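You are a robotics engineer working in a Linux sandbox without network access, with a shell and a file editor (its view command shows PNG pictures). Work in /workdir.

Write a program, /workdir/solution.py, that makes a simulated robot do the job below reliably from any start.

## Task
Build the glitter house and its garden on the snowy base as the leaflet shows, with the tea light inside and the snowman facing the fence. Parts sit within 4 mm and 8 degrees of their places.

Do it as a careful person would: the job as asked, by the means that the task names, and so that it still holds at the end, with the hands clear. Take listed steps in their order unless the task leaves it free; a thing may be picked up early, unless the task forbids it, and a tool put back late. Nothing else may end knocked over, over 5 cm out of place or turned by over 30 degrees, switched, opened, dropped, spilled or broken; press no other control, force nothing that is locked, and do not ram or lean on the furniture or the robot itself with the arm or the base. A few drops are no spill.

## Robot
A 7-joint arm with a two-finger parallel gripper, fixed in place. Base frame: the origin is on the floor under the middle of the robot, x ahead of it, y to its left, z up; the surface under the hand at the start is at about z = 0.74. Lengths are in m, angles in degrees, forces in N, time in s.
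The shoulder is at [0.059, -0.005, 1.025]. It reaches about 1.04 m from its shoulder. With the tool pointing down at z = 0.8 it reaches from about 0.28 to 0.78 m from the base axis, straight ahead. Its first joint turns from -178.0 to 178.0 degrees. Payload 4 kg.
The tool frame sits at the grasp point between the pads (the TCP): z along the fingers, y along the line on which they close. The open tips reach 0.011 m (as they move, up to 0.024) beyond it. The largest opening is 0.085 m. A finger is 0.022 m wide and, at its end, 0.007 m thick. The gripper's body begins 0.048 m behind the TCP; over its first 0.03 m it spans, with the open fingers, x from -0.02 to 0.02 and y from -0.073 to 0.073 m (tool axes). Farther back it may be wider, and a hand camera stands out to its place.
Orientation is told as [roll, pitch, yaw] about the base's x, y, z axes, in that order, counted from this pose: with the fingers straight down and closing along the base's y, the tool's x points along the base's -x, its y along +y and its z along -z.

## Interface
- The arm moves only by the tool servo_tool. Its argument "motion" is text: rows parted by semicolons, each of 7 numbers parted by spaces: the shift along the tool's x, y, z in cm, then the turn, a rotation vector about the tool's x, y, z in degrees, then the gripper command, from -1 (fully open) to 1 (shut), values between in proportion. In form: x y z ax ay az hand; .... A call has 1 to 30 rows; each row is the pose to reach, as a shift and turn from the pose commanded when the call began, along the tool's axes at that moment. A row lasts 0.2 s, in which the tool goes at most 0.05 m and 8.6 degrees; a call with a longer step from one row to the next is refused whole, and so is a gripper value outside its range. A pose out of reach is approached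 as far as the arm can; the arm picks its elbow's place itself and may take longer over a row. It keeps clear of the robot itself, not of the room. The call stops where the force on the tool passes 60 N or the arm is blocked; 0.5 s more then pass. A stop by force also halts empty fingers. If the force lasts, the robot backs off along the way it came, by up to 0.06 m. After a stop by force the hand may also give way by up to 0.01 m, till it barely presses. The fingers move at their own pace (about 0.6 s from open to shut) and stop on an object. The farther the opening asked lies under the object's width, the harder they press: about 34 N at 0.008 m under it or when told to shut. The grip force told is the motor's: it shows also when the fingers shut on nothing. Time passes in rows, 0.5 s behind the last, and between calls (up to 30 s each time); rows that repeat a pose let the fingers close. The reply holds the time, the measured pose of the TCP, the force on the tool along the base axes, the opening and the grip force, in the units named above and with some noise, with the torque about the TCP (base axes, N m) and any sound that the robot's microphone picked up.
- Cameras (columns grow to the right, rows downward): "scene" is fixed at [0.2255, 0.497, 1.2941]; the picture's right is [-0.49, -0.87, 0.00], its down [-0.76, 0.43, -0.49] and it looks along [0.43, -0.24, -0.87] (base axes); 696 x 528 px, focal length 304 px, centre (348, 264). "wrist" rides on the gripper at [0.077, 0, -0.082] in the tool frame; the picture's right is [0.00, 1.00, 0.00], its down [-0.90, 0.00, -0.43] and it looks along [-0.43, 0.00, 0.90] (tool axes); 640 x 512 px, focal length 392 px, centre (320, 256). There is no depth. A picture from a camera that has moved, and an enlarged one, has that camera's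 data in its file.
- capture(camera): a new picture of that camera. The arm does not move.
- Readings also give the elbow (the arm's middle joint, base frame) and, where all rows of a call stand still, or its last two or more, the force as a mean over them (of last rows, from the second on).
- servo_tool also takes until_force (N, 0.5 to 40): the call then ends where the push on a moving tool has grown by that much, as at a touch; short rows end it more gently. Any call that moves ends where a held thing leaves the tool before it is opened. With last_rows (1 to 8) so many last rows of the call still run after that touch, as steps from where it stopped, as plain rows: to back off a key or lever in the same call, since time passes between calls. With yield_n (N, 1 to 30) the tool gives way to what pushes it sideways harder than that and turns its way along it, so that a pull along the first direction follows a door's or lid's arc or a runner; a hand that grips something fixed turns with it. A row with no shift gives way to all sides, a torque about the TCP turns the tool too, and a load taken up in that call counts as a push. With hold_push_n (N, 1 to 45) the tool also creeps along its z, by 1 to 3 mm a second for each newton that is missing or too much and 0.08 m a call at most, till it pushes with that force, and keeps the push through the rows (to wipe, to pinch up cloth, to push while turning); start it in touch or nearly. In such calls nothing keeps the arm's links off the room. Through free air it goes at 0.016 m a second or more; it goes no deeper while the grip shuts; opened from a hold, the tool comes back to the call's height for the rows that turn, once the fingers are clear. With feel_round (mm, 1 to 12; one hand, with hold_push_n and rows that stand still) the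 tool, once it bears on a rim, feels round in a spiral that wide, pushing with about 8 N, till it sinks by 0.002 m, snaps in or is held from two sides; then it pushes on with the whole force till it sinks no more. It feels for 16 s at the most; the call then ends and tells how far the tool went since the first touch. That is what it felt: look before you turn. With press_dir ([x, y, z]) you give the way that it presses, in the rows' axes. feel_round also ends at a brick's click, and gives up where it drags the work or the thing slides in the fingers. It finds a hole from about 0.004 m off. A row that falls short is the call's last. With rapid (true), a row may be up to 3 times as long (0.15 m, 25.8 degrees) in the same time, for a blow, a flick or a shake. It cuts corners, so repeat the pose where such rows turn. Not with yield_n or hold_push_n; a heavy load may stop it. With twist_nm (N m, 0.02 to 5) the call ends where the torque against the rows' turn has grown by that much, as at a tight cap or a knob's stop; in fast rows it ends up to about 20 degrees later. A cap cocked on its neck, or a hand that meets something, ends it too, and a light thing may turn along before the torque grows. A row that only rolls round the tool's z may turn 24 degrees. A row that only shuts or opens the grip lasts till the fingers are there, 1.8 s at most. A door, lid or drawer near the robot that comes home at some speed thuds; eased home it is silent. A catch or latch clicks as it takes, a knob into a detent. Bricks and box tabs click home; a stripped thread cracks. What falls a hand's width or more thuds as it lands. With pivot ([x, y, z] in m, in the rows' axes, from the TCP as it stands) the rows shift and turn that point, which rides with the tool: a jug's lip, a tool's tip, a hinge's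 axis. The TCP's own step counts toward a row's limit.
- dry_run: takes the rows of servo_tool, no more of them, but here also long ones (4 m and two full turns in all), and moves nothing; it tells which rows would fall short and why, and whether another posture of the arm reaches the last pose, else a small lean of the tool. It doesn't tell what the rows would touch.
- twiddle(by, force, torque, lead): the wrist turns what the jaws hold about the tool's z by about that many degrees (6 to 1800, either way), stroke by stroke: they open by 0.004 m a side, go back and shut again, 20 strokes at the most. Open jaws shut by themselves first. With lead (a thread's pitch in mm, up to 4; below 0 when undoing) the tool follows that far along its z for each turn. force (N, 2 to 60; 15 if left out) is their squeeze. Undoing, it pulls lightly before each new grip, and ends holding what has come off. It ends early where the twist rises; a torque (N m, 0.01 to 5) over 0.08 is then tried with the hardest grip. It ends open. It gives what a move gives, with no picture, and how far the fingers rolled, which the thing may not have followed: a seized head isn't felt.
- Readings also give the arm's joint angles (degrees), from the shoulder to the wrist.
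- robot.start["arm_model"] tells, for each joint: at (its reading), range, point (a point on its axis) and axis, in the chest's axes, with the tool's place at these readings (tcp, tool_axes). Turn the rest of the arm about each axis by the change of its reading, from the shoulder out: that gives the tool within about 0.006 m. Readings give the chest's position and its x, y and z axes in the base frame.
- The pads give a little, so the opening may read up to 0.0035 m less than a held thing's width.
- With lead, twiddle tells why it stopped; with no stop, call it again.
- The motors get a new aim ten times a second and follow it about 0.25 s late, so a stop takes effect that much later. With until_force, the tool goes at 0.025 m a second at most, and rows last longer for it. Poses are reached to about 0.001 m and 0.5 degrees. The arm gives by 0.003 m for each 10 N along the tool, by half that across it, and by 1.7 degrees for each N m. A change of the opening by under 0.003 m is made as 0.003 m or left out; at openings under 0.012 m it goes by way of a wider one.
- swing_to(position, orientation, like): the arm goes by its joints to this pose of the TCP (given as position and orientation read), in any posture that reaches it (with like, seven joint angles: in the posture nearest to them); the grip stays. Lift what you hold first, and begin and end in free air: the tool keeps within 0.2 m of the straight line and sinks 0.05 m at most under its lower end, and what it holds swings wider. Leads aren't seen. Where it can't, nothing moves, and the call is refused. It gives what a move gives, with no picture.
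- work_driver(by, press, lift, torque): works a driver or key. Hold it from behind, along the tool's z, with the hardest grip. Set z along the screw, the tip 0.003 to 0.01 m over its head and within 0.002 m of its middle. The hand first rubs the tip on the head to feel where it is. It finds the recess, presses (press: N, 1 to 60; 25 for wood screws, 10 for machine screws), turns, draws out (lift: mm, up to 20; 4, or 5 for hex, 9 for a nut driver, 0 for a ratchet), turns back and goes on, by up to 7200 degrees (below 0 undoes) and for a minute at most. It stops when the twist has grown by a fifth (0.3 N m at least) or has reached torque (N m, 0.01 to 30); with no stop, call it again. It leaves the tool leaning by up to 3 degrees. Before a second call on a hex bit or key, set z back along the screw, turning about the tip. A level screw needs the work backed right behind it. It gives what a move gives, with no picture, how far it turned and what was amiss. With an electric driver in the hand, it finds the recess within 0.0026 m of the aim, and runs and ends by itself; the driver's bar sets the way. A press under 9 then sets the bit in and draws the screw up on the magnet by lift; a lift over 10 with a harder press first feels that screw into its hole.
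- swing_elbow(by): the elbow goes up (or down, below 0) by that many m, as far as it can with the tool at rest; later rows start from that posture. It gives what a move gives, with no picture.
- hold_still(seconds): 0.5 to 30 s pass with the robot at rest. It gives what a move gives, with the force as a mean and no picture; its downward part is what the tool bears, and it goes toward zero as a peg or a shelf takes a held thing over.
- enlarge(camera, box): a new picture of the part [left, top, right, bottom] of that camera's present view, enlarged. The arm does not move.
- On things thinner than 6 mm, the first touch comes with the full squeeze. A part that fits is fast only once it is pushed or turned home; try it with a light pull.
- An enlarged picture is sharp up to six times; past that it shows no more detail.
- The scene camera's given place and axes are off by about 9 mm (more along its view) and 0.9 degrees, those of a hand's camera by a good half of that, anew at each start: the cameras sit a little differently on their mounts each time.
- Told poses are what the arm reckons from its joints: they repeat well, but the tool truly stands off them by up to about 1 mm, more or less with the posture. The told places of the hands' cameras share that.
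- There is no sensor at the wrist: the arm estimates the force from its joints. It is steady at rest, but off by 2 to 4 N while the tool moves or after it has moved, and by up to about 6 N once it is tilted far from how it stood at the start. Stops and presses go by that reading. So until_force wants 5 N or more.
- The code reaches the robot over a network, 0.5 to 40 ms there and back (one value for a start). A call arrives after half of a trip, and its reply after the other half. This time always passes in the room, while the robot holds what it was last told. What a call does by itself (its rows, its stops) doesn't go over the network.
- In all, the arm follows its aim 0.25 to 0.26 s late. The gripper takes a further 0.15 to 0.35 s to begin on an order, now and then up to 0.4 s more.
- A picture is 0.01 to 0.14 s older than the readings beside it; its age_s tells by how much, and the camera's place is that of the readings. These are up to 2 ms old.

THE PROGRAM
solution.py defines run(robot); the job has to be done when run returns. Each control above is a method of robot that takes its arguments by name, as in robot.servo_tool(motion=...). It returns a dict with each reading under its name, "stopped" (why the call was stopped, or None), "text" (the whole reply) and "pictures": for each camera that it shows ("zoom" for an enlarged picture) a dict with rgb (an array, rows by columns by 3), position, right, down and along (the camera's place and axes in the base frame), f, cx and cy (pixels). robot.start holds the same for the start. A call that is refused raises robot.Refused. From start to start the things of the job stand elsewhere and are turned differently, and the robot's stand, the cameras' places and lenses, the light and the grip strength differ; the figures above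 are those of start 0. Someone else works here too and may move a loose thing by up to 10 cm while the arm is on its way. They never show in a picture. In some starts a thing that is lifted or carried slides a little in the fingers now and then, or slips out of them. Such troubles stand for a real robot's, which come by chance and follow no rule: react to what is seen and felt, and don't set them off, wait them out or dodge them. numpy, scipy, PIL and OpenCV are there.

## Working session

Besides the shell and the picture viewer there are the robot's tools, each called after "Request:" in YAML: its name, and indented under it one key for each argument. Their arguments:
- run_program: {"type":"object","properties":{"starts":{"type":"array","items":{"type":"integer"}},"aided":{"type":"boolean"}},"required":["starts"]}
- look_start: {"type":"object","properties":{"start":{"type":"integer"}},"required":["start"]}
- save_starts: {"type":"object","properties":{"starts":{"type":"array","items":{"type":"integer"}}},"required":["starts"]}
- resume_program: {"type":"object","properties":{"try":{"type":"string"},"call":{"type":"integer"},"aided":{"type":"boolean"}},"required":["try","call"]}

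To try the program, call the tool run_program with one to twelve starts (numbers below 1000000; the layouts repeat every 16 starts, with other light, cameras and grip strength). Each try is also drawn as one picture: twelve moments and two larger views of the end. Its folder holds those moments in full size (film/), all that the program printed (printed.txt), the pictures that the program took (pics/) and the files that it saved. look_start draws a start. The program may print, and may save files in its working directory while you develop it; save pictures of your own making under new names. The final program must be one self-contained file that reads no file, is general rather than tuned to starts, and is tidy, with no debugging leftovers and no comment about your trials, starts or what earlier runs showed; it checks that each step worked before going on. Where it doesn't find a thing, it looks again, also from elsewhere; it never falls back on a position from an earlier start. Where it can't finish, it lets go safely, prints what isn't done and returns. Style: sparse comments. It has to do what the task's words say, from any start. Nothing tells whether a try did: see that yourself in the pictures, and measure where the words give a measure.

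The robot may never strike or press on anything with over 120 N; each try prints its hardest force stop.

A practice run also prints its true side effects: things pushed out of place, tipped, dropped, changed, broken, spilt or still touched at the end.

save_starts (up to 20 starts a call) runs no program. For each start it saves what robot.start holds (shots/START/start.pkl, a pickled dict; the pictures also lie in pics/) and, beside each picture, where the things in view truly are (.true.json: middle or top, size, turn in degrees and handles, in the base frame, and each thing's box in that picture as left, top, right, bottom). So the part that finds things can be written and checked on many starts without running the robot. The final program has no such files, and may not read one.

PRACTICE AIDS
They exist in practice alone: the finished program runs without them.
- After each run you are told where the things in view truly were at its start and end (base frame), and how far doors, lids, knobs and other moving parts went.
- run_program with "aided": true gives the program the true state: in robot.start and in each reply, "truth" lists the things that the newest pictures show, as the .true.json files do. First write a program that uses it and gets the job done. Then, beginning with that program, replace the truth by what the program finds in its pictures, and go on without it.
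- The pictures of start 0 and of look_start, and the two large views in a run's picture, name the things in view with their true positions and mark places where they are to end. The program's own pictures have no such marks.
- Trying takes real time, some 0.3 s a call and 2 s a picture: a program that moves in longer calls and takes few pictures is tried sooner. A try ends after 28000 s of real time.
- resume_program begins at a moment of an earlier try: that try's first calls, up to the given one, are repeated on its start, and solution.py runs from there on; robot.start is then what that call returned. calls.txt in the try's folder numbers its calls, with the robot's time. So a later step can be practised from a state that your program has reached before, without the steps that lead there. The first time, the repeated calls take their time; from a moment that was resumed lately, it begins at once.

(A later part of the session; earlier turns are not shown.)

```bash
cd /workdir; cat src/a_kit.py src/b_arm.py
```

```text
"""Builds the glitter house and its garden on the snowy base, in the leaflet's order.

The hand camera is calibrated on the base. Parts are found by matching small solid models
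to its pictures, gripped where the hand has room and reach, measured again in the fingers,
set into their sockets by feel, and checked. What has moved, tipped or dropped is looked
for again and stood up.
"""
from functools import cache, cached_property

import cv2
import numpy as np
from scipy import ndimage
from scipy.spatial import ConvexHull
from scipy.spatial.transform import Rotation

MM = 0.001
X, Y, Z = np.eye(3)
TABLE_GUESS = 0.74
BOARD = 18 * MM  # height of the base and of the rack
DEPTH = 11 * MM  # of sockets and slots


class Setback(Exception):
    """A step did not work out; it may be tried afresh."""


# ---------------------------------------------------------------- poses

def turn(axis, degrees):
    return Rotation.from_rotvec(np.multiply(axis, degrees), degrees=True).as_matrix()


def rotvec(rot):
    return Rotation.from_matrix(rot).as_rotvec(degrees=True)


def pose(place=(0, 0, 0), rot=np.eye(3)):
    out = np.eye(4)
    out[:3, :3], out[:3, 3] = rot, place
    return out


def spin(degrees, place=(0, 0, 0)):
    return pose(place, turn(Z, degrees))


def shifted(frame, by):
    return pose(frame[:3, 3] + by, frame[:3, :3])


def inverse(frame):
    return pose(-frame[:3, 3] @ frame[:3, :3], frame[:3, :3].T)


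def apply(frame, points):
    return points @ frame[:3, :3].T + frame[:3, 3]


def norm(vectors):
    return np.linalg.norm(vectors, axis=-1)


def unit(vectors):
    return vectors / (norm(vectors)[..., None] + 1e-12)


def angle(a, b):
    return np.degrees(np.arccos(np.clip(unit(a) @ unit(b), -1, 1)))


def yaw_of(frame):
    return np.degrees(np.arctan2(frame[1, 0], frame[0, 0]))


def gap(a, b):
    """Distance and angle between two poses."""
    return norm(a[:3, 3] - b[:3, 3]), norm(rotvec(a[:3, :3].T @ b[:3, :3]))


def grid(centre, half, step):
    ticks = np.arange(-half, half + step / 2, step)
    return np.stack(np.meshgrid(centre[0] + ticks, centre[1] + ticks), -1).reshape(-1, 2)


# ---------------------------------------------------------------- the kit, in mm

class Piece:
    """A convex solid of one colour."""

    def __init__(self, colour, corners):
        self.colour = colour
        self.corners = np.array(corners, float) * MM
        self.hull = ConvexHull(self.corners)
        self.planes = np.unique(self.hull.equations.round(6), axis=0)
        self.centre = self.corners.mean(0)
        self.radius = norm(self.corners - self.centre).max()

    def skin(self, spacing):
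        """Evenly spread surface points and their normals."""
        a, b, c = self.corners[self.hull.simplices].transpose(1, 0, 2)
        area = np.cumsum(norm(np.cross(b - a, c - a))) / 2
        k = np.arange(max(int(area[-1] / spacing ** 2), 1)) + 0.5
        face = np.searchsorted(area, k / len(k) * area[-1])
        u, v = np.sqrt(k * 0.754878 % 1)[:, None], (k * 0.56984 % 1)[:, None]
        points = a[face] * (1 - u) + b[face] * u * (1 - v) + c[face] * u * v
        return points, self.hull.equations[face, :3]

    def contains(self, points):
        return (points @ self.planes[:, :3].T + self.planes[:, 3]).max(1) < 0.02 * MM


def box(colour, xs, ys, zs):
    return Piece(colour, [(x, y, z) for x in xs for y in ys for z in zs])


def slab(colour, outline, ys):
    return Piece(colour, [(x, y, z) for x, z in outline for y in ys])


def circle(radius, count=24, at=(0, 0)):
    a = np.arange(count) * 2 * np.pi / count
    return np.c_[at[0] + radius * np.cos(a), at[1] + radius * np.sin(a)]


def lathe(colour, *rings):
    return Piece(colour, [(x, y, z) for radius, z in rings for x, y in circle(radius)])


def ball(colour, radius, z):
    return lathe(colour, *[(radius * np.cos(a), z + radius * np.sin(a)) for a in np.linspace(-1.4, 1.4, 11)])


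def board(colour, half_x, half_y, rounding):
    rim = [(x + np.sign(x) * (half_x - rounding), y + np.sign(y) * (half_y - rounding))
           for x, y in circle(rounding, 24) @ turn(Z, 7.5)[:2, :2]]
    return Piece(colour, [(x, y, z) for x, y in rim for z in (0, BOARD / MM)])


class Grip:
    """The fingers close along `axis` on `centre`, with their tips `beyond` mm past it (the first is best)."""

    def __init__(self, centre, axis, width, beyond, cost=0.0):
        self.centre, self.axis = np.multiply(centre, MM), np.array(axis, float)
        self.width, self.beyond, self.cost = width * MM, np.multiply(beyond, MM), cost


class Shape:
    """A kind of thing. It looks the same in `folds` turns about its z (24 stands for round)."""

    def __init__(self, pieces, folds=1, grips=(), soft=False, panel=False, spacing=2.5):
        self.pieces, self.folds, self.grips, self.soft, self.panel = pieces, folds, grips, soft, panel
        self.corners = np.vstack([p.corners for p in pieces])
        self.height = self.corners[:, 2].max()
        self.middle = (self.corners.min(0) + self.corners.max(0)) / 2
        self.radius = norm(self.corners - self.middle).max()
        self.spacing = spacing * MM
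        points, normals, colours = [], [], []
        for piece in pieces:
            p, n = piece.skin(self.spacing)
            bare = ~np.any([other.contains(p + 0.05 * MM * n) for other in pieces], axis=0)
            points.append(p[bare]), normals.append(n[bare]), colours.extend([piece.colour] * bare.sum())
        self.skin, self.normals, self.colours = np.vstack(points), np.vstack(normals), np.array(colours)
        self.cloud = np.vstack([self.skin] + [p.corners[::1 + len(p.corners) // 50] for p in pieces])

    def twins(self, frame):
        return [frame @ spin(360 * k / self.folds) for k in range(self.folds)]

    @cache
    def rests(self):
        """The turns that bring it from upright to the other ways in which it can lie."""
        centre = np.average([p.centre for p in self.pieces], axis=0, weights=[p.hull.volume for p in self.pieces])
        downs = [-Z]
        for down in np.unique(ConvexHull(self.corners).equations[:, :3].round(4), axis=0):
            side = unit(np.cross(down, (1, 2, 3)))
            rocked = down + circle(0.15, 12) @ [side, np.cross(down, side)]
            heights = ((self.corners - centre) @ unit(np.vstack([down, rocked])).T).max(0)
            twins = np.array([twin[:3, :3] @ down for twin in self.twins(np.eye(4))])
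            steady = heights[0] < (5 * MM if self.panel else heights.min() + 0.1 * MM)
            if steady and (twins @ np.transpose(downs)).max() < 0.85:
                downs.append(down)
        return [turn(unit(np.cross(down, -Z) + 1e-6 * X), angle(down, -Z)) for down in downs[1:]]


def tree(colour, radius, height, grip_z, width):
    radii, zs = np.linspace(radius, 3, 6), np.linspace(14, height, 6)
    tiers = [lathe(colour, (radii[k], zs[k]), (radii[k + 1] - 1.2, zs[k + 1])) for k in range(4)]
    top = lathe(colour, (radii[4], zs[4]), (1.3, height - 1.2), (0.2, height))
    return Shape([lathe('trunk', (9, 0), (9, 14)), *tiers, top], 24,
                 [Grip((0, 0, grip_z), Y, width, [0])], soft=True)


def panel(colour, pieces, folds, grips, width, z):
    """A flat part with a tab. It is held by its faces, or by its edges when it lies flat."""
    by_edges = Grip((0, 0, z), X, width, np.arange(1, -10, -1), 4)
    return Shape([box(colour, (-15, 15), (-1.5, 1.5), (0, 11))] + pieces, folds, grips + [by_edges], panel=True)


def window(x, z, half_x, half_z):
    return box('yellow', (x - half_x, x + half_x), (-1.7, 1.7), (z - half_z, z + half_z))


def gable(pieces, folds, places):
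    face = slab('pink', [(-32, 11), (32, 11), (32, 59), (0, 91), (-32, 59)], (-1.5, 1.5))
    grips = [Grip((s * x, 0, z), Y, 3, [8, 5], x / 20) for x, z in places for s in ((-1, 1) if x else (1,))]
    return panel('pink', [face] + pieces, folds, grips, 64, 40)


def roof():
    pieces = [box('pink', (-8, 8), (-8, 8), (42, 66.5)), box('snow', (-8.3, 8.3), (-8.3, 8.3), (66.5, 68))]
    for s in (-1, 1):
        pieces.append(slab('red', [(0, 42), (0, 45.5), (42 * s, 3.5), (42 * s, 0)], (-39, 39)))
        pieces.append(slab('snow', [(0, 45.5), (0, 46.1), (16 * s, 30.1), (16 * s, 29.5)], (-39, 39)))
    return Shape(pieces, 2, [Grip((0, 0, 59), axis, 16, [10, 6, 2, -2]) for axis in (X, Y)])


def snowman():
    nose = Piece('carrot', [(0, -14.2, 45)] + [(x, -8.3, z) for x, z in circle(1.7, 8, (0, 45))])
    pieces = [box('grey', (-9, 9), (-9, 9), (0, 13)), ball('snow', 12.2, 24.5), ball('snow', 8.8, 43.5),
              lathe('red', (8, 34.5), (8, 38)), lathe('black', (8.4, 50.5), (8.4, 52)),
              lathe('black', (6, 52), (6, 61)), nose]
    return Shape(pieces, 1, [Grip((0, 0, 24.5), turn(Z, a)[:, 0], 24.4, [9, 5, 2]) for a in range(0, 180, 15)])


def fence():
    pickets = [slab('brown', [(x - 2.7, 11), (x + 2.7, 11), (x + 2.7, 32.5), (x, 36), (x - 2.7, 32.5)], (-1.5, 1.5))
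               for x in np.linspace(-21.8, 21.8, 6)]
    rails = [box('brown', (-24, 24), (-1.4, 1.4), zs) for zs in ((11, 16.5), (26, 30))]
    grips = [Grip((x, 0, 28), Y, 3, [11, 8, 5], abs(x) / 20) for x in (0, -8.7, 8.7, -15, 15)]
    return panel('brown', pickets + rails, 2, grips, 49, 22)


def leaflet():
    return Shape([Piece('paper', [(x, y + dy, z) for x in (-210, 210) for y, z in ((0, 0), (189, 265))
                                  for dy in (0, 4)])], spacing=9)


SHAPES = {
    'tea light': Shape([lathe('shade', (18.5, 0), (18.5, 22.4)), lathe('cream', (18.4, 22.4), (18, 23)),
                        lathe('orange', (2, 23), (4, 29), (0.5, 40))], 24,
                       [Grip((0, 0, 19), Y, 37, [6.5, 4, 1, -2]), Grip((0, 0, 12), Y, 37, [6, 3], 2)]),
    'window gable': gable([window(0, 39, 11.3, 11)], 2, [(0, 74), (12, 70), (21, 60)]),
    'door gable': gable([slab('dark green', circle(8.3, 16, (0, 64)), (-3, 3)),
                         slab('dark green', [(-9.5, 11), (9.5, 11), *circle(9.5, 16, (0, 34.5))], (-2, 2))], 1,
                        [(0, 82), (12, 76), (22, 58)]),
    'low wall': panel('pink', [box('pink', (-27.5, 27.5), (-1.5, 1.5), (11, 55)),
                               window(-13, 33.5, 6.8, 8.3), window(13, 33.5, 6.8, 8.3)], 2,
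                      [Grip((x, 0, 44), Y, 3, [10, 5, 0], abs(x) / 20) for x in (0, -10, 10)], 55, 33),
    'roof': roof(),
    'green tree': tree('green', 19, 91, 41, 24.6),
    'gold tree': tree('gold', 16, 74, 35, 21.0),
    'blue tree': tree('blue', 14, 61, 30, 18.8),
    'present': Shape([box('red', (-10, 10), (-10, 10), (0, 28)), box('yellow', (-2, 2), (-10.1, 10.1), (0.2, 28.1)),
                      box('yellow', (-10.1, 10.1), (-2, 2), (0.2, 28.1))], 4,
                     [Grip((0, 0, 20), axis, 20, [7, 4, 1, -2]) for axis in (X, Y)], spacing=2),
    'snowman': snowman(),
    'lamp post': Shape([lathe('wood', (9, 0), (9, 14.5)), lathe('black', (5, 14.5), (3, 20)),
                        lathe('black', (3, 20), (3, 51)), lathe('yellow', (7, 51), (7, 64)),
                        lathe('black', (7.9, 64), (1.5, 70))], 24,
                       [Grip((0, 0, 60), Y, 15.6, [10, 5, 1, -2])], spacing=2),
    'fence': fence(),
}
RACK = Shape([board('wood', 37.5, 135, 4)], 2, spacing=5)
RACK_SLOTS = [pose((0, y * MM, BOARD - DEPTH)) for y in range(-115, 116, 46)]
RACKED = ['fence', 'fence', 'low wall', 'low wall', 'door gable', 'window gable']
LEAFLET = leaflet()

# The leaflet's steps: part, socket (x, y, turn) on the base, and the side from which to come in.
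STEPS = [
    ('tea light', (-25, 28, 0), (0, 0)),
    ('window gable', (-25, 58, 0), (0, 0)),
    ('low wall', (-55.5, 28, 90), (0, -4)),
    ('low wall', (5.5, 28, 90), (0, -4)),
    ('door gable', (-25, -2, 0), (0, -4)),
    ('roof', (-25, 28, 0), (0, 0)),
    ('blue tree', (-92, 46, 0), (0, 0)),
    ('gold tree', (88, 8, 0), (0, 0)),
    ('green tree', (56, 48, 0), (0, 0)),
    ('present', (86, -50, 0), (0, 0)),
    ('snowman', (40, -18, 0), (0, 0)),
    ('lamp post', (-88, -16, 0), (0, 0)),
    ('fence', (-72, -58, 0), (0, 0)),
    ('fence', (22, -58, 0), (0, 0)),
]
ROOF_SEAT = BOARD + 38 * MM


def seat_of(name, socket):
    x, y, yaw = socket
    return spin(yaw, (x * MM, y * MM, ROOF_SEAT if name == 'roof' else BOARD - DEPTH))


def base_marks():
    """Outlines of the sockets' mouths and of the path."""
    def oblong(half_x, half_y):
        return np.array([(-half_x, -half_y), (half_x, -half_y), (half_x, half_y), (-half_x, half_y)])

    marks = [('path', oblong(9, 33) + (-25, -42))]
    for name, (x, y, yaw), _ in STEPS:
        if SHAPES[name].panel:
            outline = oblong(16.9, 3.15) @ turn(Z, yaw)[:2, :2]
        elif SHAPES[name].folds == 24:
            outline = circle(21 if name == 'tea light' else 11.1, 12) @ turn(Z, 15)[:2, :2]
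        elif name != 'roof':
            outline = oblong(11.75, 11.75) if name == 'present' else oblong(10.75, 10.75)
        else:
            continue
        marks.append(('hole', outline + (x, y)))
    return marks


def base_edges():
    """Points on the borders of the snow, and the way out of the snow at each."""
    rim = np.array([(-112, -76), (-112, 76), (112, 76), (112, -76)])
    points, normals = [], []
    for outline, spare in [(rim, 9)] + [(outline, 1) for _, outline in base_marks()]:
        for a, b in zip(outline, np.roll(outline, -1, 0)):
            along, length = unit(b - a), norm(b - a) - 2 * spare
            count = max(int(length / 3), 1)
            for k in range(count):
                points.append([*(a + along * (spare + length * (k + 0.5) / count)) * MM, BOARD])
                normals.append([-along[1], along[0], 0])
    return np.array(points), np.array(normals)


BASE = Shape([board('snow', 112, 76, 8)] + [Piece(colour, [(x, y, z) for x, y in outline for z in (17, 18.1)])
                                           for colour, outline in base_marks()], spacing=4)
BASE_EDGES = base_edges()


class Thing:
    """A thing on the table; one that has a holder moves with it."""

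    def __init__(self, name, shape, local, holder=None):
        self.name, self.shape, self.local, self.holder = name, shape, local, holder

    @property
    def pose(self):
        return self.local if self.holder is None else self.holder.pose @ self.local

    @property
    def middle(self):
        return apply(self.pose, self.shape.middle)

    def put(self, frame, holder=None):
        self.holder, self.local = holder, frame if holder is None else inverse(holder.pose) @ frame

    @property
    def tilt(self):
        return angle(self.pose[:3, 2], Z)

    @property
    def cloud(self):
        return apply(self.pose, self.shape.cloud)

    def off(self, goal):
        """Distance and angle from a goal, or from the nearest pose that looks the same."""
        distance = norm(self.middle - apply(goal, self.shape.middle))
        if self.shape.folds == 24:
            return distance, angle(self.pose[:3, 2], goal[:3, 2])
        return distance, min(gap(self.pose, twin)[1] for twin in self.shape.twins(goal))


# ---------------------------------------------------------------- the arm and its hand

FINGERS_DOWN = np.diag([-1.0, 1.0, -1.0])
WIDEST = 85 * MM
CAMERA_AT = np.array([0.077, 0, -0.082])
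CAMERA_ALONG = unit(np.array([-0.43, 0, 0.90]))


def tip_reach(opening):
    """How far the finger tips stand out beyond the TCP."""
    return (np.sqrt(57.15 ** 2 - (opening / MM / 2 - 5.2) ** 2) - 32.8) * MM


def hand_boxes(opening):
    """The +y half of the hand as boxes (centres, half sizes) in the tool frame; the pad is first."""
    y, tip = opening / MM / 2, tip_reach(opening) / MM
    boxes = [((0, y + 3.5, tip - 19), (11, 3.5, 19)), ((0, y + 10, tip - 25), (11, 4, 19)),
             ((0, y + 17, tip - 52), (15, 17, 7)), ((0, 0, -78), (15, 44, 28)), ((0, 0, -200), (38, 38, 96)),
             ((-43, 0, -107), (14, 19, 22)), ((82, 0, -104), (19, 15, 19)), ((40, 0, -160), (41, 46, 24))]
    knuckle = np.array([57 + y / 6, -68 - y * 0.58])
    for start, end, half_x in (((y + 26, tip - 54), knuckle, 14), ((y + 7, tip - 45), (12.7, -81), 19.5)):
        boxes += [((0, *at), (half_x, 7.5, 7.5)) for at in np.linspace(start, end, 5)[1:]]
    return np.array(boxes, float).transpose(1, 0, 2) * MM


def hand_shape(opening, margin=1.2):
    """The part of the hand that its camera can see."""
    pieces = [box('black', *[(c - h - margin, c + h + margin) for c, h in zip(centre * (1, side, 1), half)])
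              for centre, half in zip(*hand_boxes(opening) / MM) if centre[2] > -76 for side in (-1, 1)]
    return Shape(pieces, spacing=1000)


@cache
def hand_cloud(millimetres):
    """Points on the hand's surface at this opening."""
    points = []
    for centre, half in zip(*hand_boxes(millimetres * MM)):
        counts = (2 * half / (3 * MM if centre[2] > -0.03 else 6 * MM)).astype(int) + 2
        cube = np.stack(np.meshgrid(*[np.linspace(-1, 1, n) for n in counts]), -1).reshape(-1, 3)
        points.append(centre + half * cube[abs(cube).max(1) == 1])
    points = np.vstack(points)
    return np.vstack([points[points[:, 1] >= 0] * (1, side, 1) for side in (-1, 1)])


class Hold:
    """One way to hold a shape; `tool` is the tool's pose in the shape's frame."""

    def __init__(self, grip, side, tilt, beyond):
        y, z = grip.axis * side, turn(grip.axis, tilt) @ -Z
        self.tool = pose(grip.centre - z * (tip_reach(grip.width) - beyond), np.c_[np.cross(y, z), y, z])
        self.grip, self.tilt, self.opening = grip, tilt, grip.width + 11 * MM
        self.cost = grip.cost + min((grip.beyond[0] - beyond) / (5 * MM), 2)

    def fits(self, shape):
        """Whether the pads alone touch the shape."""
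        points = apply(inverse(self.tool), shape.cloud)
        points[:, 1] = abs(points[:, 1])
        centres, halves = hand_boxes(self.grip.width)
        gaps = (abs(points[:, None] - centres) - halves).max(2).min(0)
        return gaps[0] > (-2.5 if shape.soft else -0.6) * MM and gaps[1:].min() > 2 * MM


@cache
def holds(shape):
    ways = [Hold(grip, side, tilt, beyond) for grip in shape.grips for side in (1, -1)
            for tilt in range(-70, 71, 10) for beyond in grip.beyond]
    return [hold for hold in ways if hold.fits(shape)]


def tool_pose(place, yaw, pitch=0.0):
    return pose(place, turn(Z, yaw) @ turn(Y, pitch) @ FINGERS_DOWN)


def view_pose(target, yaw, pitch, distance):
    """The tool pose from which the hand camera looks at `target`."""
    rot = tool_pose(target, yaw, pitch)[:3, :3]
    return pose(target - rot @ (CAMERA_AT + CAMERA_ALONG * distance), rot)


def lean_and_yaw(tool):
    """Splits a tool orientation into a turn about the vertical, followed by a lean."""
    lean = unit(np.cross(-Z, tool[:3, 2])) * angle(-Z, tool[:3, 2])
    return lean, yaw_of(turn(lean, -1) @ tool[:3, :3] @ FINGERS_DOWN)


class Arm:
    def __init__(self, robot):
        self.robot = robot
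        model = robot.start['arm_model']
        joints = np.array(model['point'])
        self.shoulder = robot.start['chest position'] + np.r_[joints[0, :2], joints[1, 2]]
        self.span = norm(joints[3] - joints[1]) + norm(joints[5] - joints[3])
        self.hand_length = norm(model['tcp'] - joints[5])
        self.asked = WIDEST
        self.note(robot.start)

    def note(self, reply):
        self.reply = reply
        rot = Rotation.from_euler('xyz', reply['orientation'], degrees=True).as_matrix()
        self.pose = pose(reply['position'], rot @ FINGERS_DOWN)
        self.opening, self.squeeze = reply['opening'], reply['finger_force']
        return reply

    def bearing(self, place):
        return np.degrees(np.arctan2(place[1] - self.shoulder[1], place[0] - self.shoulder[0]))

    def wrist(self, tool):
        return tool[:3, 3] - self.hand_length * tool[:3, 2]

    def slack(self, tool):
        """How much farther the arm could stretch."""
        return self.span - norm(self.wrist(tool) - self.shoulder)

    def winding(self, tool, near=-180.0):
        """The hand's turn against the arm's plane; the last joint allows about -360 to 0."""
        return near + (lean_and_yaw(tool)[1] - self.bearing(self.wrist(tool)) - near + 180) % 360 - 180

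    def within_reach(self, tool, slack=0.012):
        """The same pose, leaned outward as far as the reach demands."""
        axis = turn(Z, self.bearing(tool[:3, 3])) @ -Y
        for degrees in range(0, 60, 2):
            leaned = pose(tool[:3, 3], turn(axis, degrees) @ tool[:3, :3])
            if self.slack(leaned) >= slack:
                break
        return leaned

    def line(self, start, goal, step, unwind=False):
        """Poses from start to goal; with `unwind`, round the way that the last joint allows."""
        (lean0, yaw0), (lean1, yaw1) = lean_and_yaw(start), lean_and_yaw(goal)
        by = (yaw1 - yaw0 + 180) % 360 - 180
        if unwind:
            now = self.winding(start, self.reply['joint angles'][6] - 180)
            swing = (self.bearing(self.wrist(goal)) - self.bearing(self.wrist(start)) + 180) % 360 - 180
            ways = [by + k for k in (-360, 0, 360) if -368 < now + by + k - swing < 8]
            by = min(ways, key=abs)
        shift = goal[:3, 3] - start[:3, 3]
        count = int(max(norm(shift) / step, (abs(by) + norm(lean1 - lean0)) / 7.5)) + 1
        return [pose(start[:3, 3] + shift * s,
                     turn(lean0 + (lean1 - lean0) * s, 1) @ turn(Z, yaw0 + by * s) @ FINGERS_DOWN)
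                for s in np.arange(1, count + 1) / count]

    def rows(self, poses):
        hand = np.clip(1 - 2 * self.asked / WIDEST, -1, 1)
        steps = [inverse(self.pose) @ p for p in poses]
        return '; '.join(' '.join(f'{v:.4f}' for v in (*s[:3, 3] * 100, *rotvec(s[:3, :3]), hand)) for s in steps)

    def follow(self, poses, **options):
        """Goes through the poses; returns why it was stopped, or None."""
        while poses:
            path = self.dense([self.pose] + poses)
            batch, poses = path[:20], path[20:]
            rest = [] if poses or options else [batch[-1]]
            stopped = self.note(self.robot.servo_tool(motion=self.rows(batch + rest), **options))['stopped']
            if stopped:
                return stopped
        return None

    @staticmethod
    def dense(poses):
        out = []
        for a, b in zip(poses, poses[1:]):
            distance, degrees = gap(a, b)
            count = int(max(distance / 0.048, degrees / 8.4)) + 1
            by = rotvec(a[:3, :3].T @ b[:3, :3])
            out += [pose(a[:3, 3] + (b[:3, 3] - a[:3, 3]) * s, a[:3, :3] @ turn(by, s))
                    for s in np.arange(1, count + 1) / count]
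        return out

    def fingers(self, opening):
        self.asked = min(opening, WIDEST)
        self.note(self.robot.servo_tool(motion=self.rows([self.pose] * 4)))

    def raise_elbow(self):
        """Brings the elbow back up if it has wandered to the side."""
        reach = unit(self.wrist(self.pose) - self.shoulder)
        if abs((self.reply['elbow'] - self.shoulder) @ unit(np.cross(reach, Z))) > 0.1:
            self.note(self.robot.swing_elbow(by=0.3))

    def swing(self, goal):
        """Goes to a pose in free air by the joints, into the elbow-up posture."""
        orientation = Rotation.from_matrix(goal[:3, :3] @ FINGERS_DOWN).as_euler('xyz', degrees=True)
        like = [self.bearing(goal[:3, 3]), 30, 0, 80, 0, 70, self.winding(goal) + 180]
        self.note(self.robot.swing_to(position=goal[:3, 3].tolist(), orientation=orientation.tolist(),
                                      like=[float(v) for v in like]))
```

```bash
cd /workdir; cat src/c_eyes.py src/d_match.py
```

```text
# ---------------------------------------------------------------- pictures

def passing(rays, centre, radius):
    """Which rays from the origin pass through a sphere."""
    return (rays @ centre) ** 2 > centre @ centre - radius ** 2


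def cast(eye, rays, things):
    """What each ray meets first: its distance, the thing's index (-1 for none) and its colour."""
    depth, owner = np.full(len(rays), np.inf), np.full(len(rays), -1)
    colour = np.full(len(rays), 'table', 'U12')
    for k, thing in enumerate(things):
        frame = thing.pose
        start, along = apply(inverse(frame), eye), rays @ frame[:3, :3]
        near = np.flatnonzero(passing(along, thing.shape.middle - start, thing.shape.radius))
        for piece in thing.shape.pieces if len(near) else ():
            some = near[passing(along[near], piece.centre - start, piece.radius)]
            if not len(some):
                continue
            rate = along[some] @ piece.planes[:, :3].T + 1e-12
            reach = -(piece.planes[:, :3] @ start + piece.planes[:, 3]) / rate
            enter = np.where(rate < 0, reach, 0).max(1)
            hit = (enter < np.where(rate > 0, reach, np.inf).min(1)) & (enter < depth[some])
            depth[some[hit]], owner[some[hit]], colour[some[hit]] = enter[hit], k, piece.colour
    return depth, owner, colour


class Camera:
    """What is learnt about a camera: how it sits on its mount, and its colour balance."""

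    def __init__(self):
        self.mount, self.gain = np.eye(4), np.ones(3, np.float32)


class View:
    def __init__(self, picture, camera, tool=None, opening=None):
        self.camera, self.hand = camera, [] if tool is None else [Thing('hand', hand_shape(opening), tool)]
        self.rgb = np.asarray(picture['rgb'], np.float32)
        self.f, self.centre = picture['f'], np.array([picture['cx'], picture['cy']]) - 0.5
        axes = np.c_[picture['right'], picture['down'], picture['along']]
        self.told = pose(picture['position'], Rotation.from_matrix(axes).as_matrix())
        self.refresh()

    @cached_property
    def tints(self):
        return tint(cv2.GaussianBlur(self.rgb, None, 0.7), self.camera.gain)

    def place(self, mount):
        self.frame = self.told @ mount
        self.eye = self.frame[:3, 3]

    def refresh(self):
        self.place(self.camera.mount)
        self.free = np.ones(self.rgb.shape[:2], np.float32)
        self.free = self.without(self.hand)

    def without(self, things, margin=0):
        """The mask of the pixels that neither the hand nor these things cover."""
        free = self.free.copy()
        for thing in things:
            for piece in thing.shape.pieces:
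                corners = apply(thing.pose, piece.corners)
                corners = corners[(corners - self.eye) @ self.frame[:3, 2] > 0.01]
                if len(corners) > 2:
                    cv2.fillConvexPoly(free, cv2.convexHull(self.project(corners).round().astype(np.int32)), 0)
        return cv2.erode(free, np.ones((2 * margin + 1,) * 2))

    def project(self, points):
        x, y, z = self.frame[:3, :3].T @ (points - self.eye).reshape(-1, 3).T
        scale = self.f / np.maximum(z, 1e-3)
        return np.c_[x * scale + self.centre[0], y * scale + self.centre[1]].reshape(*points.shape[:-1], 2)

    def rays(self, pixels):
        return unit(np.c_[(pixels - self.centre) / self.f, np.ones(len(pixels))]) @ self.frame[:3, :3].T

    def on_level(self, pixels, z):
        rays = self.rays(pixels)
        return self.eye + rays * (z - self.eye[2]) / np.minimum(rays[:, 2:], -1e-6)

    def whiteness(self):
        rgb = self.rgb * self.camera.gain
        return np.minimum(rgb[..., 2], 1.05 * rgb[..., 0])


def sample(image, pixels):
    """The image at the given pixels; 0 outside it."""
    flat = pixels.reshape(-1, 2).astype(np.float32)
    rows = np.resize(flat, (len(flat) // 2048 + 1, 2048, 2)) if len(flat) > 2048 else np.r_[flat, flat[:0]][None]
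    values = cv2.remap(image, rows, None, cv2.INTER_LINEAR) if len(flat) else image[:1, :0]
    return values.reshape(-1, *image.shape[2:])[:len(flat)].reshape(pixels.shape[:-1] + image.shape[2:])


# ---------------------------------------------------------------- the base

def spot_base(view, level, around, half):
    """Likely poses of the base in a picture, best first, each with its likeness."""
    cell, size = 2.5 * MM, 61
    places = grid(around, half, cell)
    side = round(len(places) ** 0.5)
    pixels = view.project(np.c_[places, np.full(len(places), level + BOARD)])
    plan, seen = (sample(image, pixels).reshape(side, side) for image in (view.whiteness(), view.free))
    plan = np.log(np.where(seen > 0.99, plan, np.median(plan[seen > 0.99])) + 20)
    flat = np.c_[grid((0, 0), size * cell, cell), np.zeros((2 * size + 1) ** 2)]
    best, yaws = np.zeros(plan.shape), np.zeros(plan.shape)
    snow = np.zeros((2 * size + 1,) * 2, np.float32)
    snow.flat[:] = (abs(flat[:, 0]) < 0.112) & (abs(flat[:, 1]) < 0.076)
    inside = cv2.dilate(snow, np.ones((11, 11)))
    for _, outline in base_marks():
        cv2.fillConvexPoly(snow, (16 * (outline * MM / cell + size)).astype(np.int32), 0.2, cv2.LINE_8, 4)
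    snow = cv2.GaussianBlur(snow, None, 1)
    plan = cv2.copyMakeBorder(plan, size, size, size, size, cv2.BORDER_CONSTANT, value=float(np.median(plan)))
    for yaw in range(0, 360, 5):
        warp = cv2.getRotationMatrix2D((size, size), -yaw, 1)
        pattern, mask = (cv2.warpAffine(image, warp, snow.shape) for image in (snow, inside))
        pattern = (pattern - np.average(pattern, weights=mask)) * mask
        mean, square = (cv2.matchTemplate(image, mask / mask.sum(), cv2.TM_CCORR) for image in (plan, plan ** 2))
        match = cv2.matchTemplate(plan, pattern, cv2.TM_CCORR)
        match /= np.sqrt((square - mean ** 2 + 0.01) * (pattern ** 2).sum() * mask.sum())
        best, yaws = np.maximum(best, match), np.where(match > best, yaw, yaws)
    peaks = np.flatnonzero(best == ndimage.maximum_filter(best, 41))
    return [(spin(yaws.flat[k], (*places[k], level)), best.flat[k]) for k in peaks[np.argsort(-best.flat[peaks])[:3]]]


def snow_borders(view, frame, reach, others):
    """Where the snow ends, near each of the base's edge points; also which of them are in sight."""
    points, normals = apply(frame, BASE_EDGES[0]), BASE_EDGES[1] @ frame[:3, :3].T
    out, aside = np.linspace(-reach, reach, 41), np.linspace(-1.3 * MM, 1.3 * MM, 5)
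    pixels = view.project(points[:, None, None] + out[:, None, None] * normals[:, None, None]
                          + aside[:, None] * np.cross(normals, Z)[:, None, None])
    in_sight = sample(view.without(others, 2), pixels).min((1, 2)) > 0.99
    profile = sample(view.whiteness(), pixels).mean(2)
    level = np.percentile(profile[:, :16], 60, axis=1) + 1e-3
    white = np.clip((profile / level[:, None] - 0.62) / 0.36, 0, 1)
    last = np.cumsum(white - 0.5, 1).argmax(1)
    found = in_sight & (last > 2) & (last < 38)
    if found.any():
        found &= level > 0.5 * np.median(level[found])
    before, after = (white[np.arange(len(last)), np.minimum(last + k, 40)] for k in (0, 1))
    offset = out[last] + np.clip((before - 0.5) / np.maximum(before - after, 1e-3), 0, 1) * reach / 20
    return view.project(points + offset[:, None] * normals), found, in_sight


def fit_base(views, frame, reaches, others=(), calibrate=False):
    """Fits the base's pose, and the hand camera's mount if asked; returns it with the share of edges that agree."""
    camera, start = views[0].camera, frame
    rim = (abs(BASE_EDGES[0][:, :2]) > (0.11, 0.0755)).any(1)
    play = np.array([10 * MM, 10 * MM, 3] + [2 * MM, 4 * MM, 4 * MM, 4 * MM, 0.5, 0.5, 0.5] * calibrate)
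    x = np.zeros(len(play))
    if calibrate:
        start = shifted(frame, (TABLE_GUESS - frame[2, 3]) * Z)
        x[3:] = np.r_[frame[2, 3] - TABLE_GUESS, camera.mount[:3, 3], rotvec(camera.mount[:3, :3])] / play[3:]

    def unpack(x):
        x = x * play
        moved = start @ spin(x[2], (x[0], x[1], x[3] if calibrate else 0))
        return moved, pose(x[4:7], turn(x[7:], 1)) if calibrate else camera.mount

    def misses(x):
        moved, mount = unpack(x)
        out = []
        for view, (pixels, found, _) in zip(views, borders):
            view.place(mount)
            places = apply(inverse(moved), view.on_level(pixels[found], moved[2, 3] + BOARD))
            out.append(((places - BASE_EDGES[0][found]) * BASE_EDGES[1][found]).sum(1) / MM)
        return np.concatenate(out)

    for reach in reaches:
        borders = [snow_borders(view, frame, reach * MM, others) for view in views]
        for _, found, _ in borders:
            found &= rim | (reach <= 5)
        for widen in (4, 2, 1, 1, 1):
            miss = misses(x)
            slopes = np.transpose([100 * (misses(x + 0.01 * e) - miss) for e in np.eye(len(x))])
            weights = 1 / (1 + (miss / (widen * reach / 10)) ** 2)
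            x -= np.linalg.solve(slopes.T * weights @ slopes + np.eye(len(x)), slopes.T * weights @ miss + x)
        frame, camera.mount = unpack(x)
        miss = misses(x)
    pixel = np.mean([norm(view.eye - frame[:3, 3]) / view.f / MM for view in views])
    return frame, (abs(miss) < 0.3 + 0.7 * pixel).sum() / max(sum(in_sight.sum() for _, _, in_sight in borders), 25)


# ---------------------------------------------------------------- matching models to pictures

TABLE_RGB = np.array([80, 110, 85], np.float32)
# Log of red over green, of blue over green and of brightness, with the table at TABLE_RGB; then the spreads.
TINTS = {
    'table': (-.30, -.24, 4.45, .025, .025, .35), 'snow': (-.125, -.105, 4.9, .03, .03, .35),
    'hole': (-.19, -.02, 4.2, .03, .03, .4), 'path': (.06, -.29, 4.65, .03, .03, .3),
    'paper': (-.095, -.16, 4.8, .02, .02, .35), 'cream': (-.07, -.22, 5.0, .03, .03, .25),
    'shade': (-.16, -.28, 4.3, .05, .04, .35), 'grey': (-.15, -.17, 4.3, .035, .04, .3),
    'black': (-.12, -.07, 3.2, .06, .07, .35), 'pink': (.18, -.15, 4.38, .07, .06, .35),
    'red': (.85, -.05, 3.9, .18, .08, .45), 'orange': (.24, -.88, 4.35, .08, .15, .3),
    'carrot': (.42, -.55, 4.15, .15, .18, .35), 'yellow': (.08, -.82, 4.3, .07, .2, .3),
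    'gold': (.01, -.58, 4.35, .04, .08, .25), 'wood': (.07, -.42, 4.3, .05, .045, .4),
    'brown': (.35, -.57, 3.45, .08, .09, .4), 'trunk': (.02, -.48, 3.45, .09, .07, .35),
    'green': (-.63, -.49, 3.95, .08, .06, .3), 'dark green': (-.58, -.44, 3.45, .1, .07, .3),
    'blue': (-.41, .15, 4.3, .07, .06, .3)}
PALE = ('snow', 'paper', 'cream', 'shade', 'grey')


def tint(rgb, gain):
    """The three logs as in TINTS, and how far the pixel is blown out."""
    logs = np.log(rgb * gain + 6) @ np.float32([[1, 0, 1 / 3], [-1, -1, 1 / 3], [0, 1, 1 / 3]])
    blown = np.clip((rgb[..., 1] - 245) / 8, 0, 1) * np.clip((rgb[..., 0] + rgb[..., 2] - 450) / 30, 0, 1)
    return np.concatenate([logs, blown[..., None]], -1)


def likeness(tints, colour, slack=1.0):
    """How well tints match a colour, or each row of them its own colour."""
    names = np.reshape(colour, (-1, 1) if np.ndim(colour) else ())
    values = np.float32([TINTS[name] for name in names.flat]).reshape(*names.shape, 6)
    off = np.square((tints[..., :3] - values[..., :3]) / values[..., 3:]) @ np.full(3, 1 / 9 / slack ** 2, np.float32)
    return np.maximum(1 / (1 + off ** 2), tints[..., 3] * np.isin(names, PALE))


def colour_at(view, colour, pixels):
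    return likeness(sample(view.tints, pixels), colour)


def balance(views):
    """Sets the camera's gains by the green of the table."""
    rgb = np.vstack([cv2.blur(view.rgb, (5, 5))[::4, ::4].reshape(-1, 3) for view in views])
    green = (rgb[:, 1] > 1.1 * rgb[:, 0]) & (rgb[:, 1] > 1.03 * rgb[:, 2]) & (rgb[:, 1] > 40)
    if green.any():
        views[0].camera.gain = TABLE_RGB / np.median(rgb[green], axis=0)


def outline(view, thing, others):
    """Visible border points of a thing's pieces: places on it, outward normals in the picture, colours."""
    points, normals, colours = [np.zeros((0, 3))], [np.zeros((0, 2))], []
    for piece in thing.shape.pieces:
        corners = apply(thing.pose, piece.corners)
        if ((corners - view.eye) @ view.frame[:3, 2]).min() < 0.02:
            continue
        pixels = view.project(corners)
        ring = cv2.convexHull(pixels.astype(np.float32), returnPoints=False)[:, 0]
        sides = pixels[np.roll(ring, -1)] - pixels[ring]
        ends = np.cumsum(norm(sides))
        at = np.arange(1, ends[-1], max(2.5, ends[-1] / 300))
        k = np.searchsorted(ends, at)
        back = ((ends[k] - at) / norm(sides[k]))[:, None]
        points.append(piece.corners[ring[k]] * back + piece.corners[np.roll(ring, -1)[k]] * (1 - back))
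        normals.append(unit(sides[k, ::-1] * (1, -1)))
        colours += [piece.colour] * len(at)
    points, normals, colours = np.vstack(points), np.vstack(normals), np.array(colours, 'U12')
    places = apply(thing.pose, points)
    pixels = view.project(places)
    keep = (abs(pixels - view.centre) < view.centre - 5).all(1)
    points, normals, colours, places, pixels = (a[keep] for a in (points, normals, colours, places, pixels))
    scene = [thing] + [other for other in others if other is not thing] + view.hand
    _, owner, inside = cast(view.eye, view.rays(pixels - 1.5 * normals), scene)
    depth, _, outside = cast(view.eye, view.rays(pixels + 1.5 * normals), scene)
    clear = cast(view.eye, view.rays(pixels), scene)[0] > norm(places - view.eye) - 1.5 * MM
    keep = clear & (owner == 0) & (inside == colours) & (outside != colours) & (depth > norm(places - view.eye) - 4 * MM)
    return points[keep], normals[keep], colours[keep]


def find_borders(view, pixels, normals, colours, reach):
    """How far along each normal the given colour really ends, and how sure that is."""
    steps = np.arange(-reach - 4, reach + 5)
    aside = np.array([-1, 0, 1])[:, None] * normals[:, None, None, ::-1] * (1, -1)
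    line = sample(view.rgb, pixels[:, None, None] + steps[:, None, None] * normals[:, None, None] + aside)
    line = line.mean(2)
    pairs = (line[:, 1:] + line[:, :-1]) / 2
    inner, outer = pairs[:, 1:-6], pairs[:, 6:-1]
    within, beyond = tint(inner, view.camera.gain), tint(outer, view.camera.gain)
    contrast = norm((within - beyond)[..., :3] / (0.12, 0.12, 0.45))
    sure = likeness(within, colours, 1.3) * (1 - 0.7 * likeness(beyond, colours)) * contrast ** 2 / (1 + contrast ** 2)
    best = (sure * (1 + 0.05 * contrast) * (1 - 0.4 * (steps[4:-4] / reach) ** 2)).argmax(1)
    rows = np.arange(len(best))
    way = inner[rows, best] - outer[rows, best]
    weighed = way - 0.7 * way.mean(1, keepdims=True)
    near = line[rows[:, None], best[:, None] + np.arange(2, 7)] - outer[rows, best, None]
    share = np.clip((near * weighed[:, None]).sum(2) / ((way * weighed).sum(1, keepdims=True) + 1e-6), 0, 1)
    return steps[best + 4] + share.sum(1) - 2.5, sure[rows, best]


def fit(thing, views, others, play, reaches, about=None):
    """Moves the thing onto its borders in the pictures; returns the share of them that agree.

    `play` is how far it may be off along and about the axes of `about`, in mm and degrees.
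    """
    start, about = thing.pose, pose(thing.middle) if about is None else about
    play, x = np.r_[play, 0.5], np.zeros(7)

    def placed(x):
        return about @ pose(x[:3] * play[:3] * MM, turn(x[3:6] * play[3:6], 1)) @ inverse(about) @ start

    for reach in reaches:
        slopes, misses, weights, scales = [], [], [], []
        for view in views:
            points, normals, colours = outline(view, thing, others)
            if len(points) < 8:
                continue
            pixel = np.median(norm(apply(thing.pose, points) - view.eye)) / view.f / MM
            pixels = view.project(apply(thing.pose, points))
            offsets, sure = find_borders(view, pixels, normals, colours, int(max(reach / pixel, 3)))
            moved = [view.project(apply(placed(x + 0.01 * e), points)) for e in np.eye(7)[:6]]
            slopes.append(np.c_[(100 * (moved - pixels) * normals).sum(2).T, np.full(len(sure), play[6])])
            misses.append(offsets - x[6] * play[6])
            weights.append(sure * 25 / (len(sure) + 50) / (0.4 ** 2 + (0.25 / pixel) ** 2))
            scales.append(np.c_[np.full(len(sure), max(reach / pixel / 3, 0.8)), sure, np.full(len(sure), pixel)])
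        if not slopes:
            return 0.0
        slopes, misses, weights, (scale, sure, pixel) = np.vstack(slopes), np.hstack(misses), np.hstack(weights), np.vstack(scales).T
        change = np.zeros(7)
        for widen in (3, 2, 1, 1, 1):
            w = weights / (1 + ((misses - slopes @ change) / (widen * scale)) ** 2)
            change = np.linalg.solve(slopes.T * w @ slopes + np.eye(7), slopes.T * w @ misses - x)
        x += change
        thing.put(placed(x), thing.holder)
    return np.sum((sure > 0.25) & (abs(misses - slopes @ change) < 0.9 + 0.4 / pixel)) / (len(sure) + 6)


def agreement(thing, views, others):
    """The share of the thing's visible surface that has the colours it should."""
    scene, shape, total, count = [other for other in others if other is not thing], thing.shape, 0, 0
    places, normals = apply(thing.pose, shape.skin), shape.normals @ thing.pose[:3, :3].T
    for view in views:
        pixels, rays = view.project(places), unit(places - view.eye)
        facing = -(rays * normals).sum(1) * (abs(pixels - view.centre) < view.centre).all(1)
        front = np.flatnonzero(facing > 0.1)
        depth = cast(view.eye, rays[front], [thing] + scene + view.hand)[0]
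        front = front[depth > norm(places[front] - view.eye) - 0.5 * MM]
        for colour in set(shape.colours[front]):
            some = front[shape.colours[front] == colour]
            total += facing[some] @ colour_at(view, colour, pixels[some, None] + circle(1, 4)).max(1)
        count += facing[front].sum()
    return total / (count + 3)


def explained(thing, view, others):
    """The area of the picture that has the colours the thing would give it, less a toll on the rest."""
    pixels = grid(view.project(thing.middle) // 3 * 3, 180, 3)
    pixels = pixels[(abs(pixels - view.centre) < view.centre).all(1)]
    scene = [thing] + [other for other in others if other is not thing] + view.hand
    _, owner, colours = cast(view.eye, view.rays(pixels), scene)
    return sum((colour_at(view, colour, pixels[(owner == 0) & (colours == colour)]) - 0.2).sum()
               for colour in set(colours[owner == 0]))


def scatter(shape, colour, count):
    """Indices of surface points of one colour, each as far as can be from those before it."""
    indices = np.flatnonzero(shape.colours == colour)
    points = np.c_[shape.skin, shape.normals * shape.radius / 4][indices]
    chosen, distance = [], np.full(len(points), np.inf)
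    for _ in range(int(count * (len(points) / len(shape.skin)) ** 0.5) + 1):
        chosen.append(distance.argmax())
        distance = np.minimum(distance, norm(points - points[chosen[-1]]))
    return indices[chosen]


def hunt(shape, views, masks, places, attitudes, count, demand=0.05):
    """The likeliest poses of a shape, with its middle over one of `places` and in one of `attitudes`."""
    colours = np.unique(shape.colours)
    chosen = [scatter(shape, colour, 70) for colour in colours]
    maps, nearby = [], np.zeros((len(places), 2))
    for view, mask in zip(views, masks):
        size = shape.radius * view.f / max(view.eye[2] - places[0, 2], 0.1) / 2
        wide, narrow = (int(1.8 * size) | 1,) * 2, (int(size) | 1,) * 2
        tints, mask = view.tints[::2, ::2], np.ascontiguousarray(mask[::2, ::2])
        images = [likeness(tints, colour) * mask for colour in colours]
        standing_out = [image - mask * 0.8 * cv2.blur(image, wide) / (cv2.blur(mask, wide) + 0.01) for image in images]
        bare = (demand + 0.3 * likeness(tints, 'table')) * mask
        maps.append([cv2.blur(np.dstack([image - bare, mask]), (2, 2)) for image in standing_out])
        nearby += sample(cv2.blur(np.dstack([np.max(images, axis=0), mask]), narrow),
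                         view.project(places + shape.middle[2] * Z) / 2)

    def scores(attitude, places, thin=1):
        total = np.zeros((len(places), 2))
        for view, images in zip(views, maps):
            middles = places + apply(attitude, shape.middle)
            near = np.flatnonzero((abs(view.project(middles) - view.centre) < view.centre + 3e3 * shape.radius).all(1))
            rays = unit(middles[near] - view.eye) @ attitude[:3, :3]
            for some, image in zip(chosen, images):
                some = some[:len(some) // thin + 1]
                facing = np.maximum(-rays @ shape.normals[some].T, 0)
                pixels = view.project(places[near, None] + apply(attitude, shape.skin[some])) / 2 + 0.5
                total[near] += thin * (facing[:, None] @ sample(image, pixels))[:, 0]
        return total[:, 0] / (total[:, 1] + 12 + (shape.radius / 0.03) ** 3)

    places = places[np.argsort(-nearby[:, 0] / (nearby[:, 1] + 0.3))[:max(len(places) // 3, 1500)]]
    rough = np.max([scores(attitude, places, 3) for attitude in attitudes[::3]], axis=0)
    found = []
    while len(found) < 2 * count and rough.max() > -np.inf:
        distance = norm(places - places[rough.argmax()])
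        rough[distance < np.clip(0.6 * shape.radius, 0.015, 0.03)] = -np.inf
        close = places[np.argsort(distance)[:45]]
        table = np.array([scores(attitude, close) for attitude in attitudes])
        for _ in range(1 + (len(attitudes) > 24)):
            k, at = np.unravel_index(table.argmax(), table.shape)
            found.append((table[k, at], shifted(attitudes[k], close[at])))
            table[[gap(attitudes[k], attitude)[1] < 40 for attitude in attitudes]] = -np.inf
    return [frame for score, frame in sorted(found, key=lambda pair: -pair[0])[:count] if score > 0]


def attitudes(shape, fallen=False):
    """The ways in which a shape can rest on a level top, with its middle over the origin."""
    rests, yaws = [np.eye(3)], np.arange(0, 360 / shape.folds, 15 if shape.radius < 0.1 else 4)
    if fallen:
        rests, yaws = shape.rests(), np.arange(0, 360, 15)
    rots = [turn(Z, yaw) @ rest for rest in rests for yaw in yaws]
    return [pose((*-(rot @ shape.middle)[:2], -(shape.corners @ rot[2]).min()), rot) for rot in rots]
```

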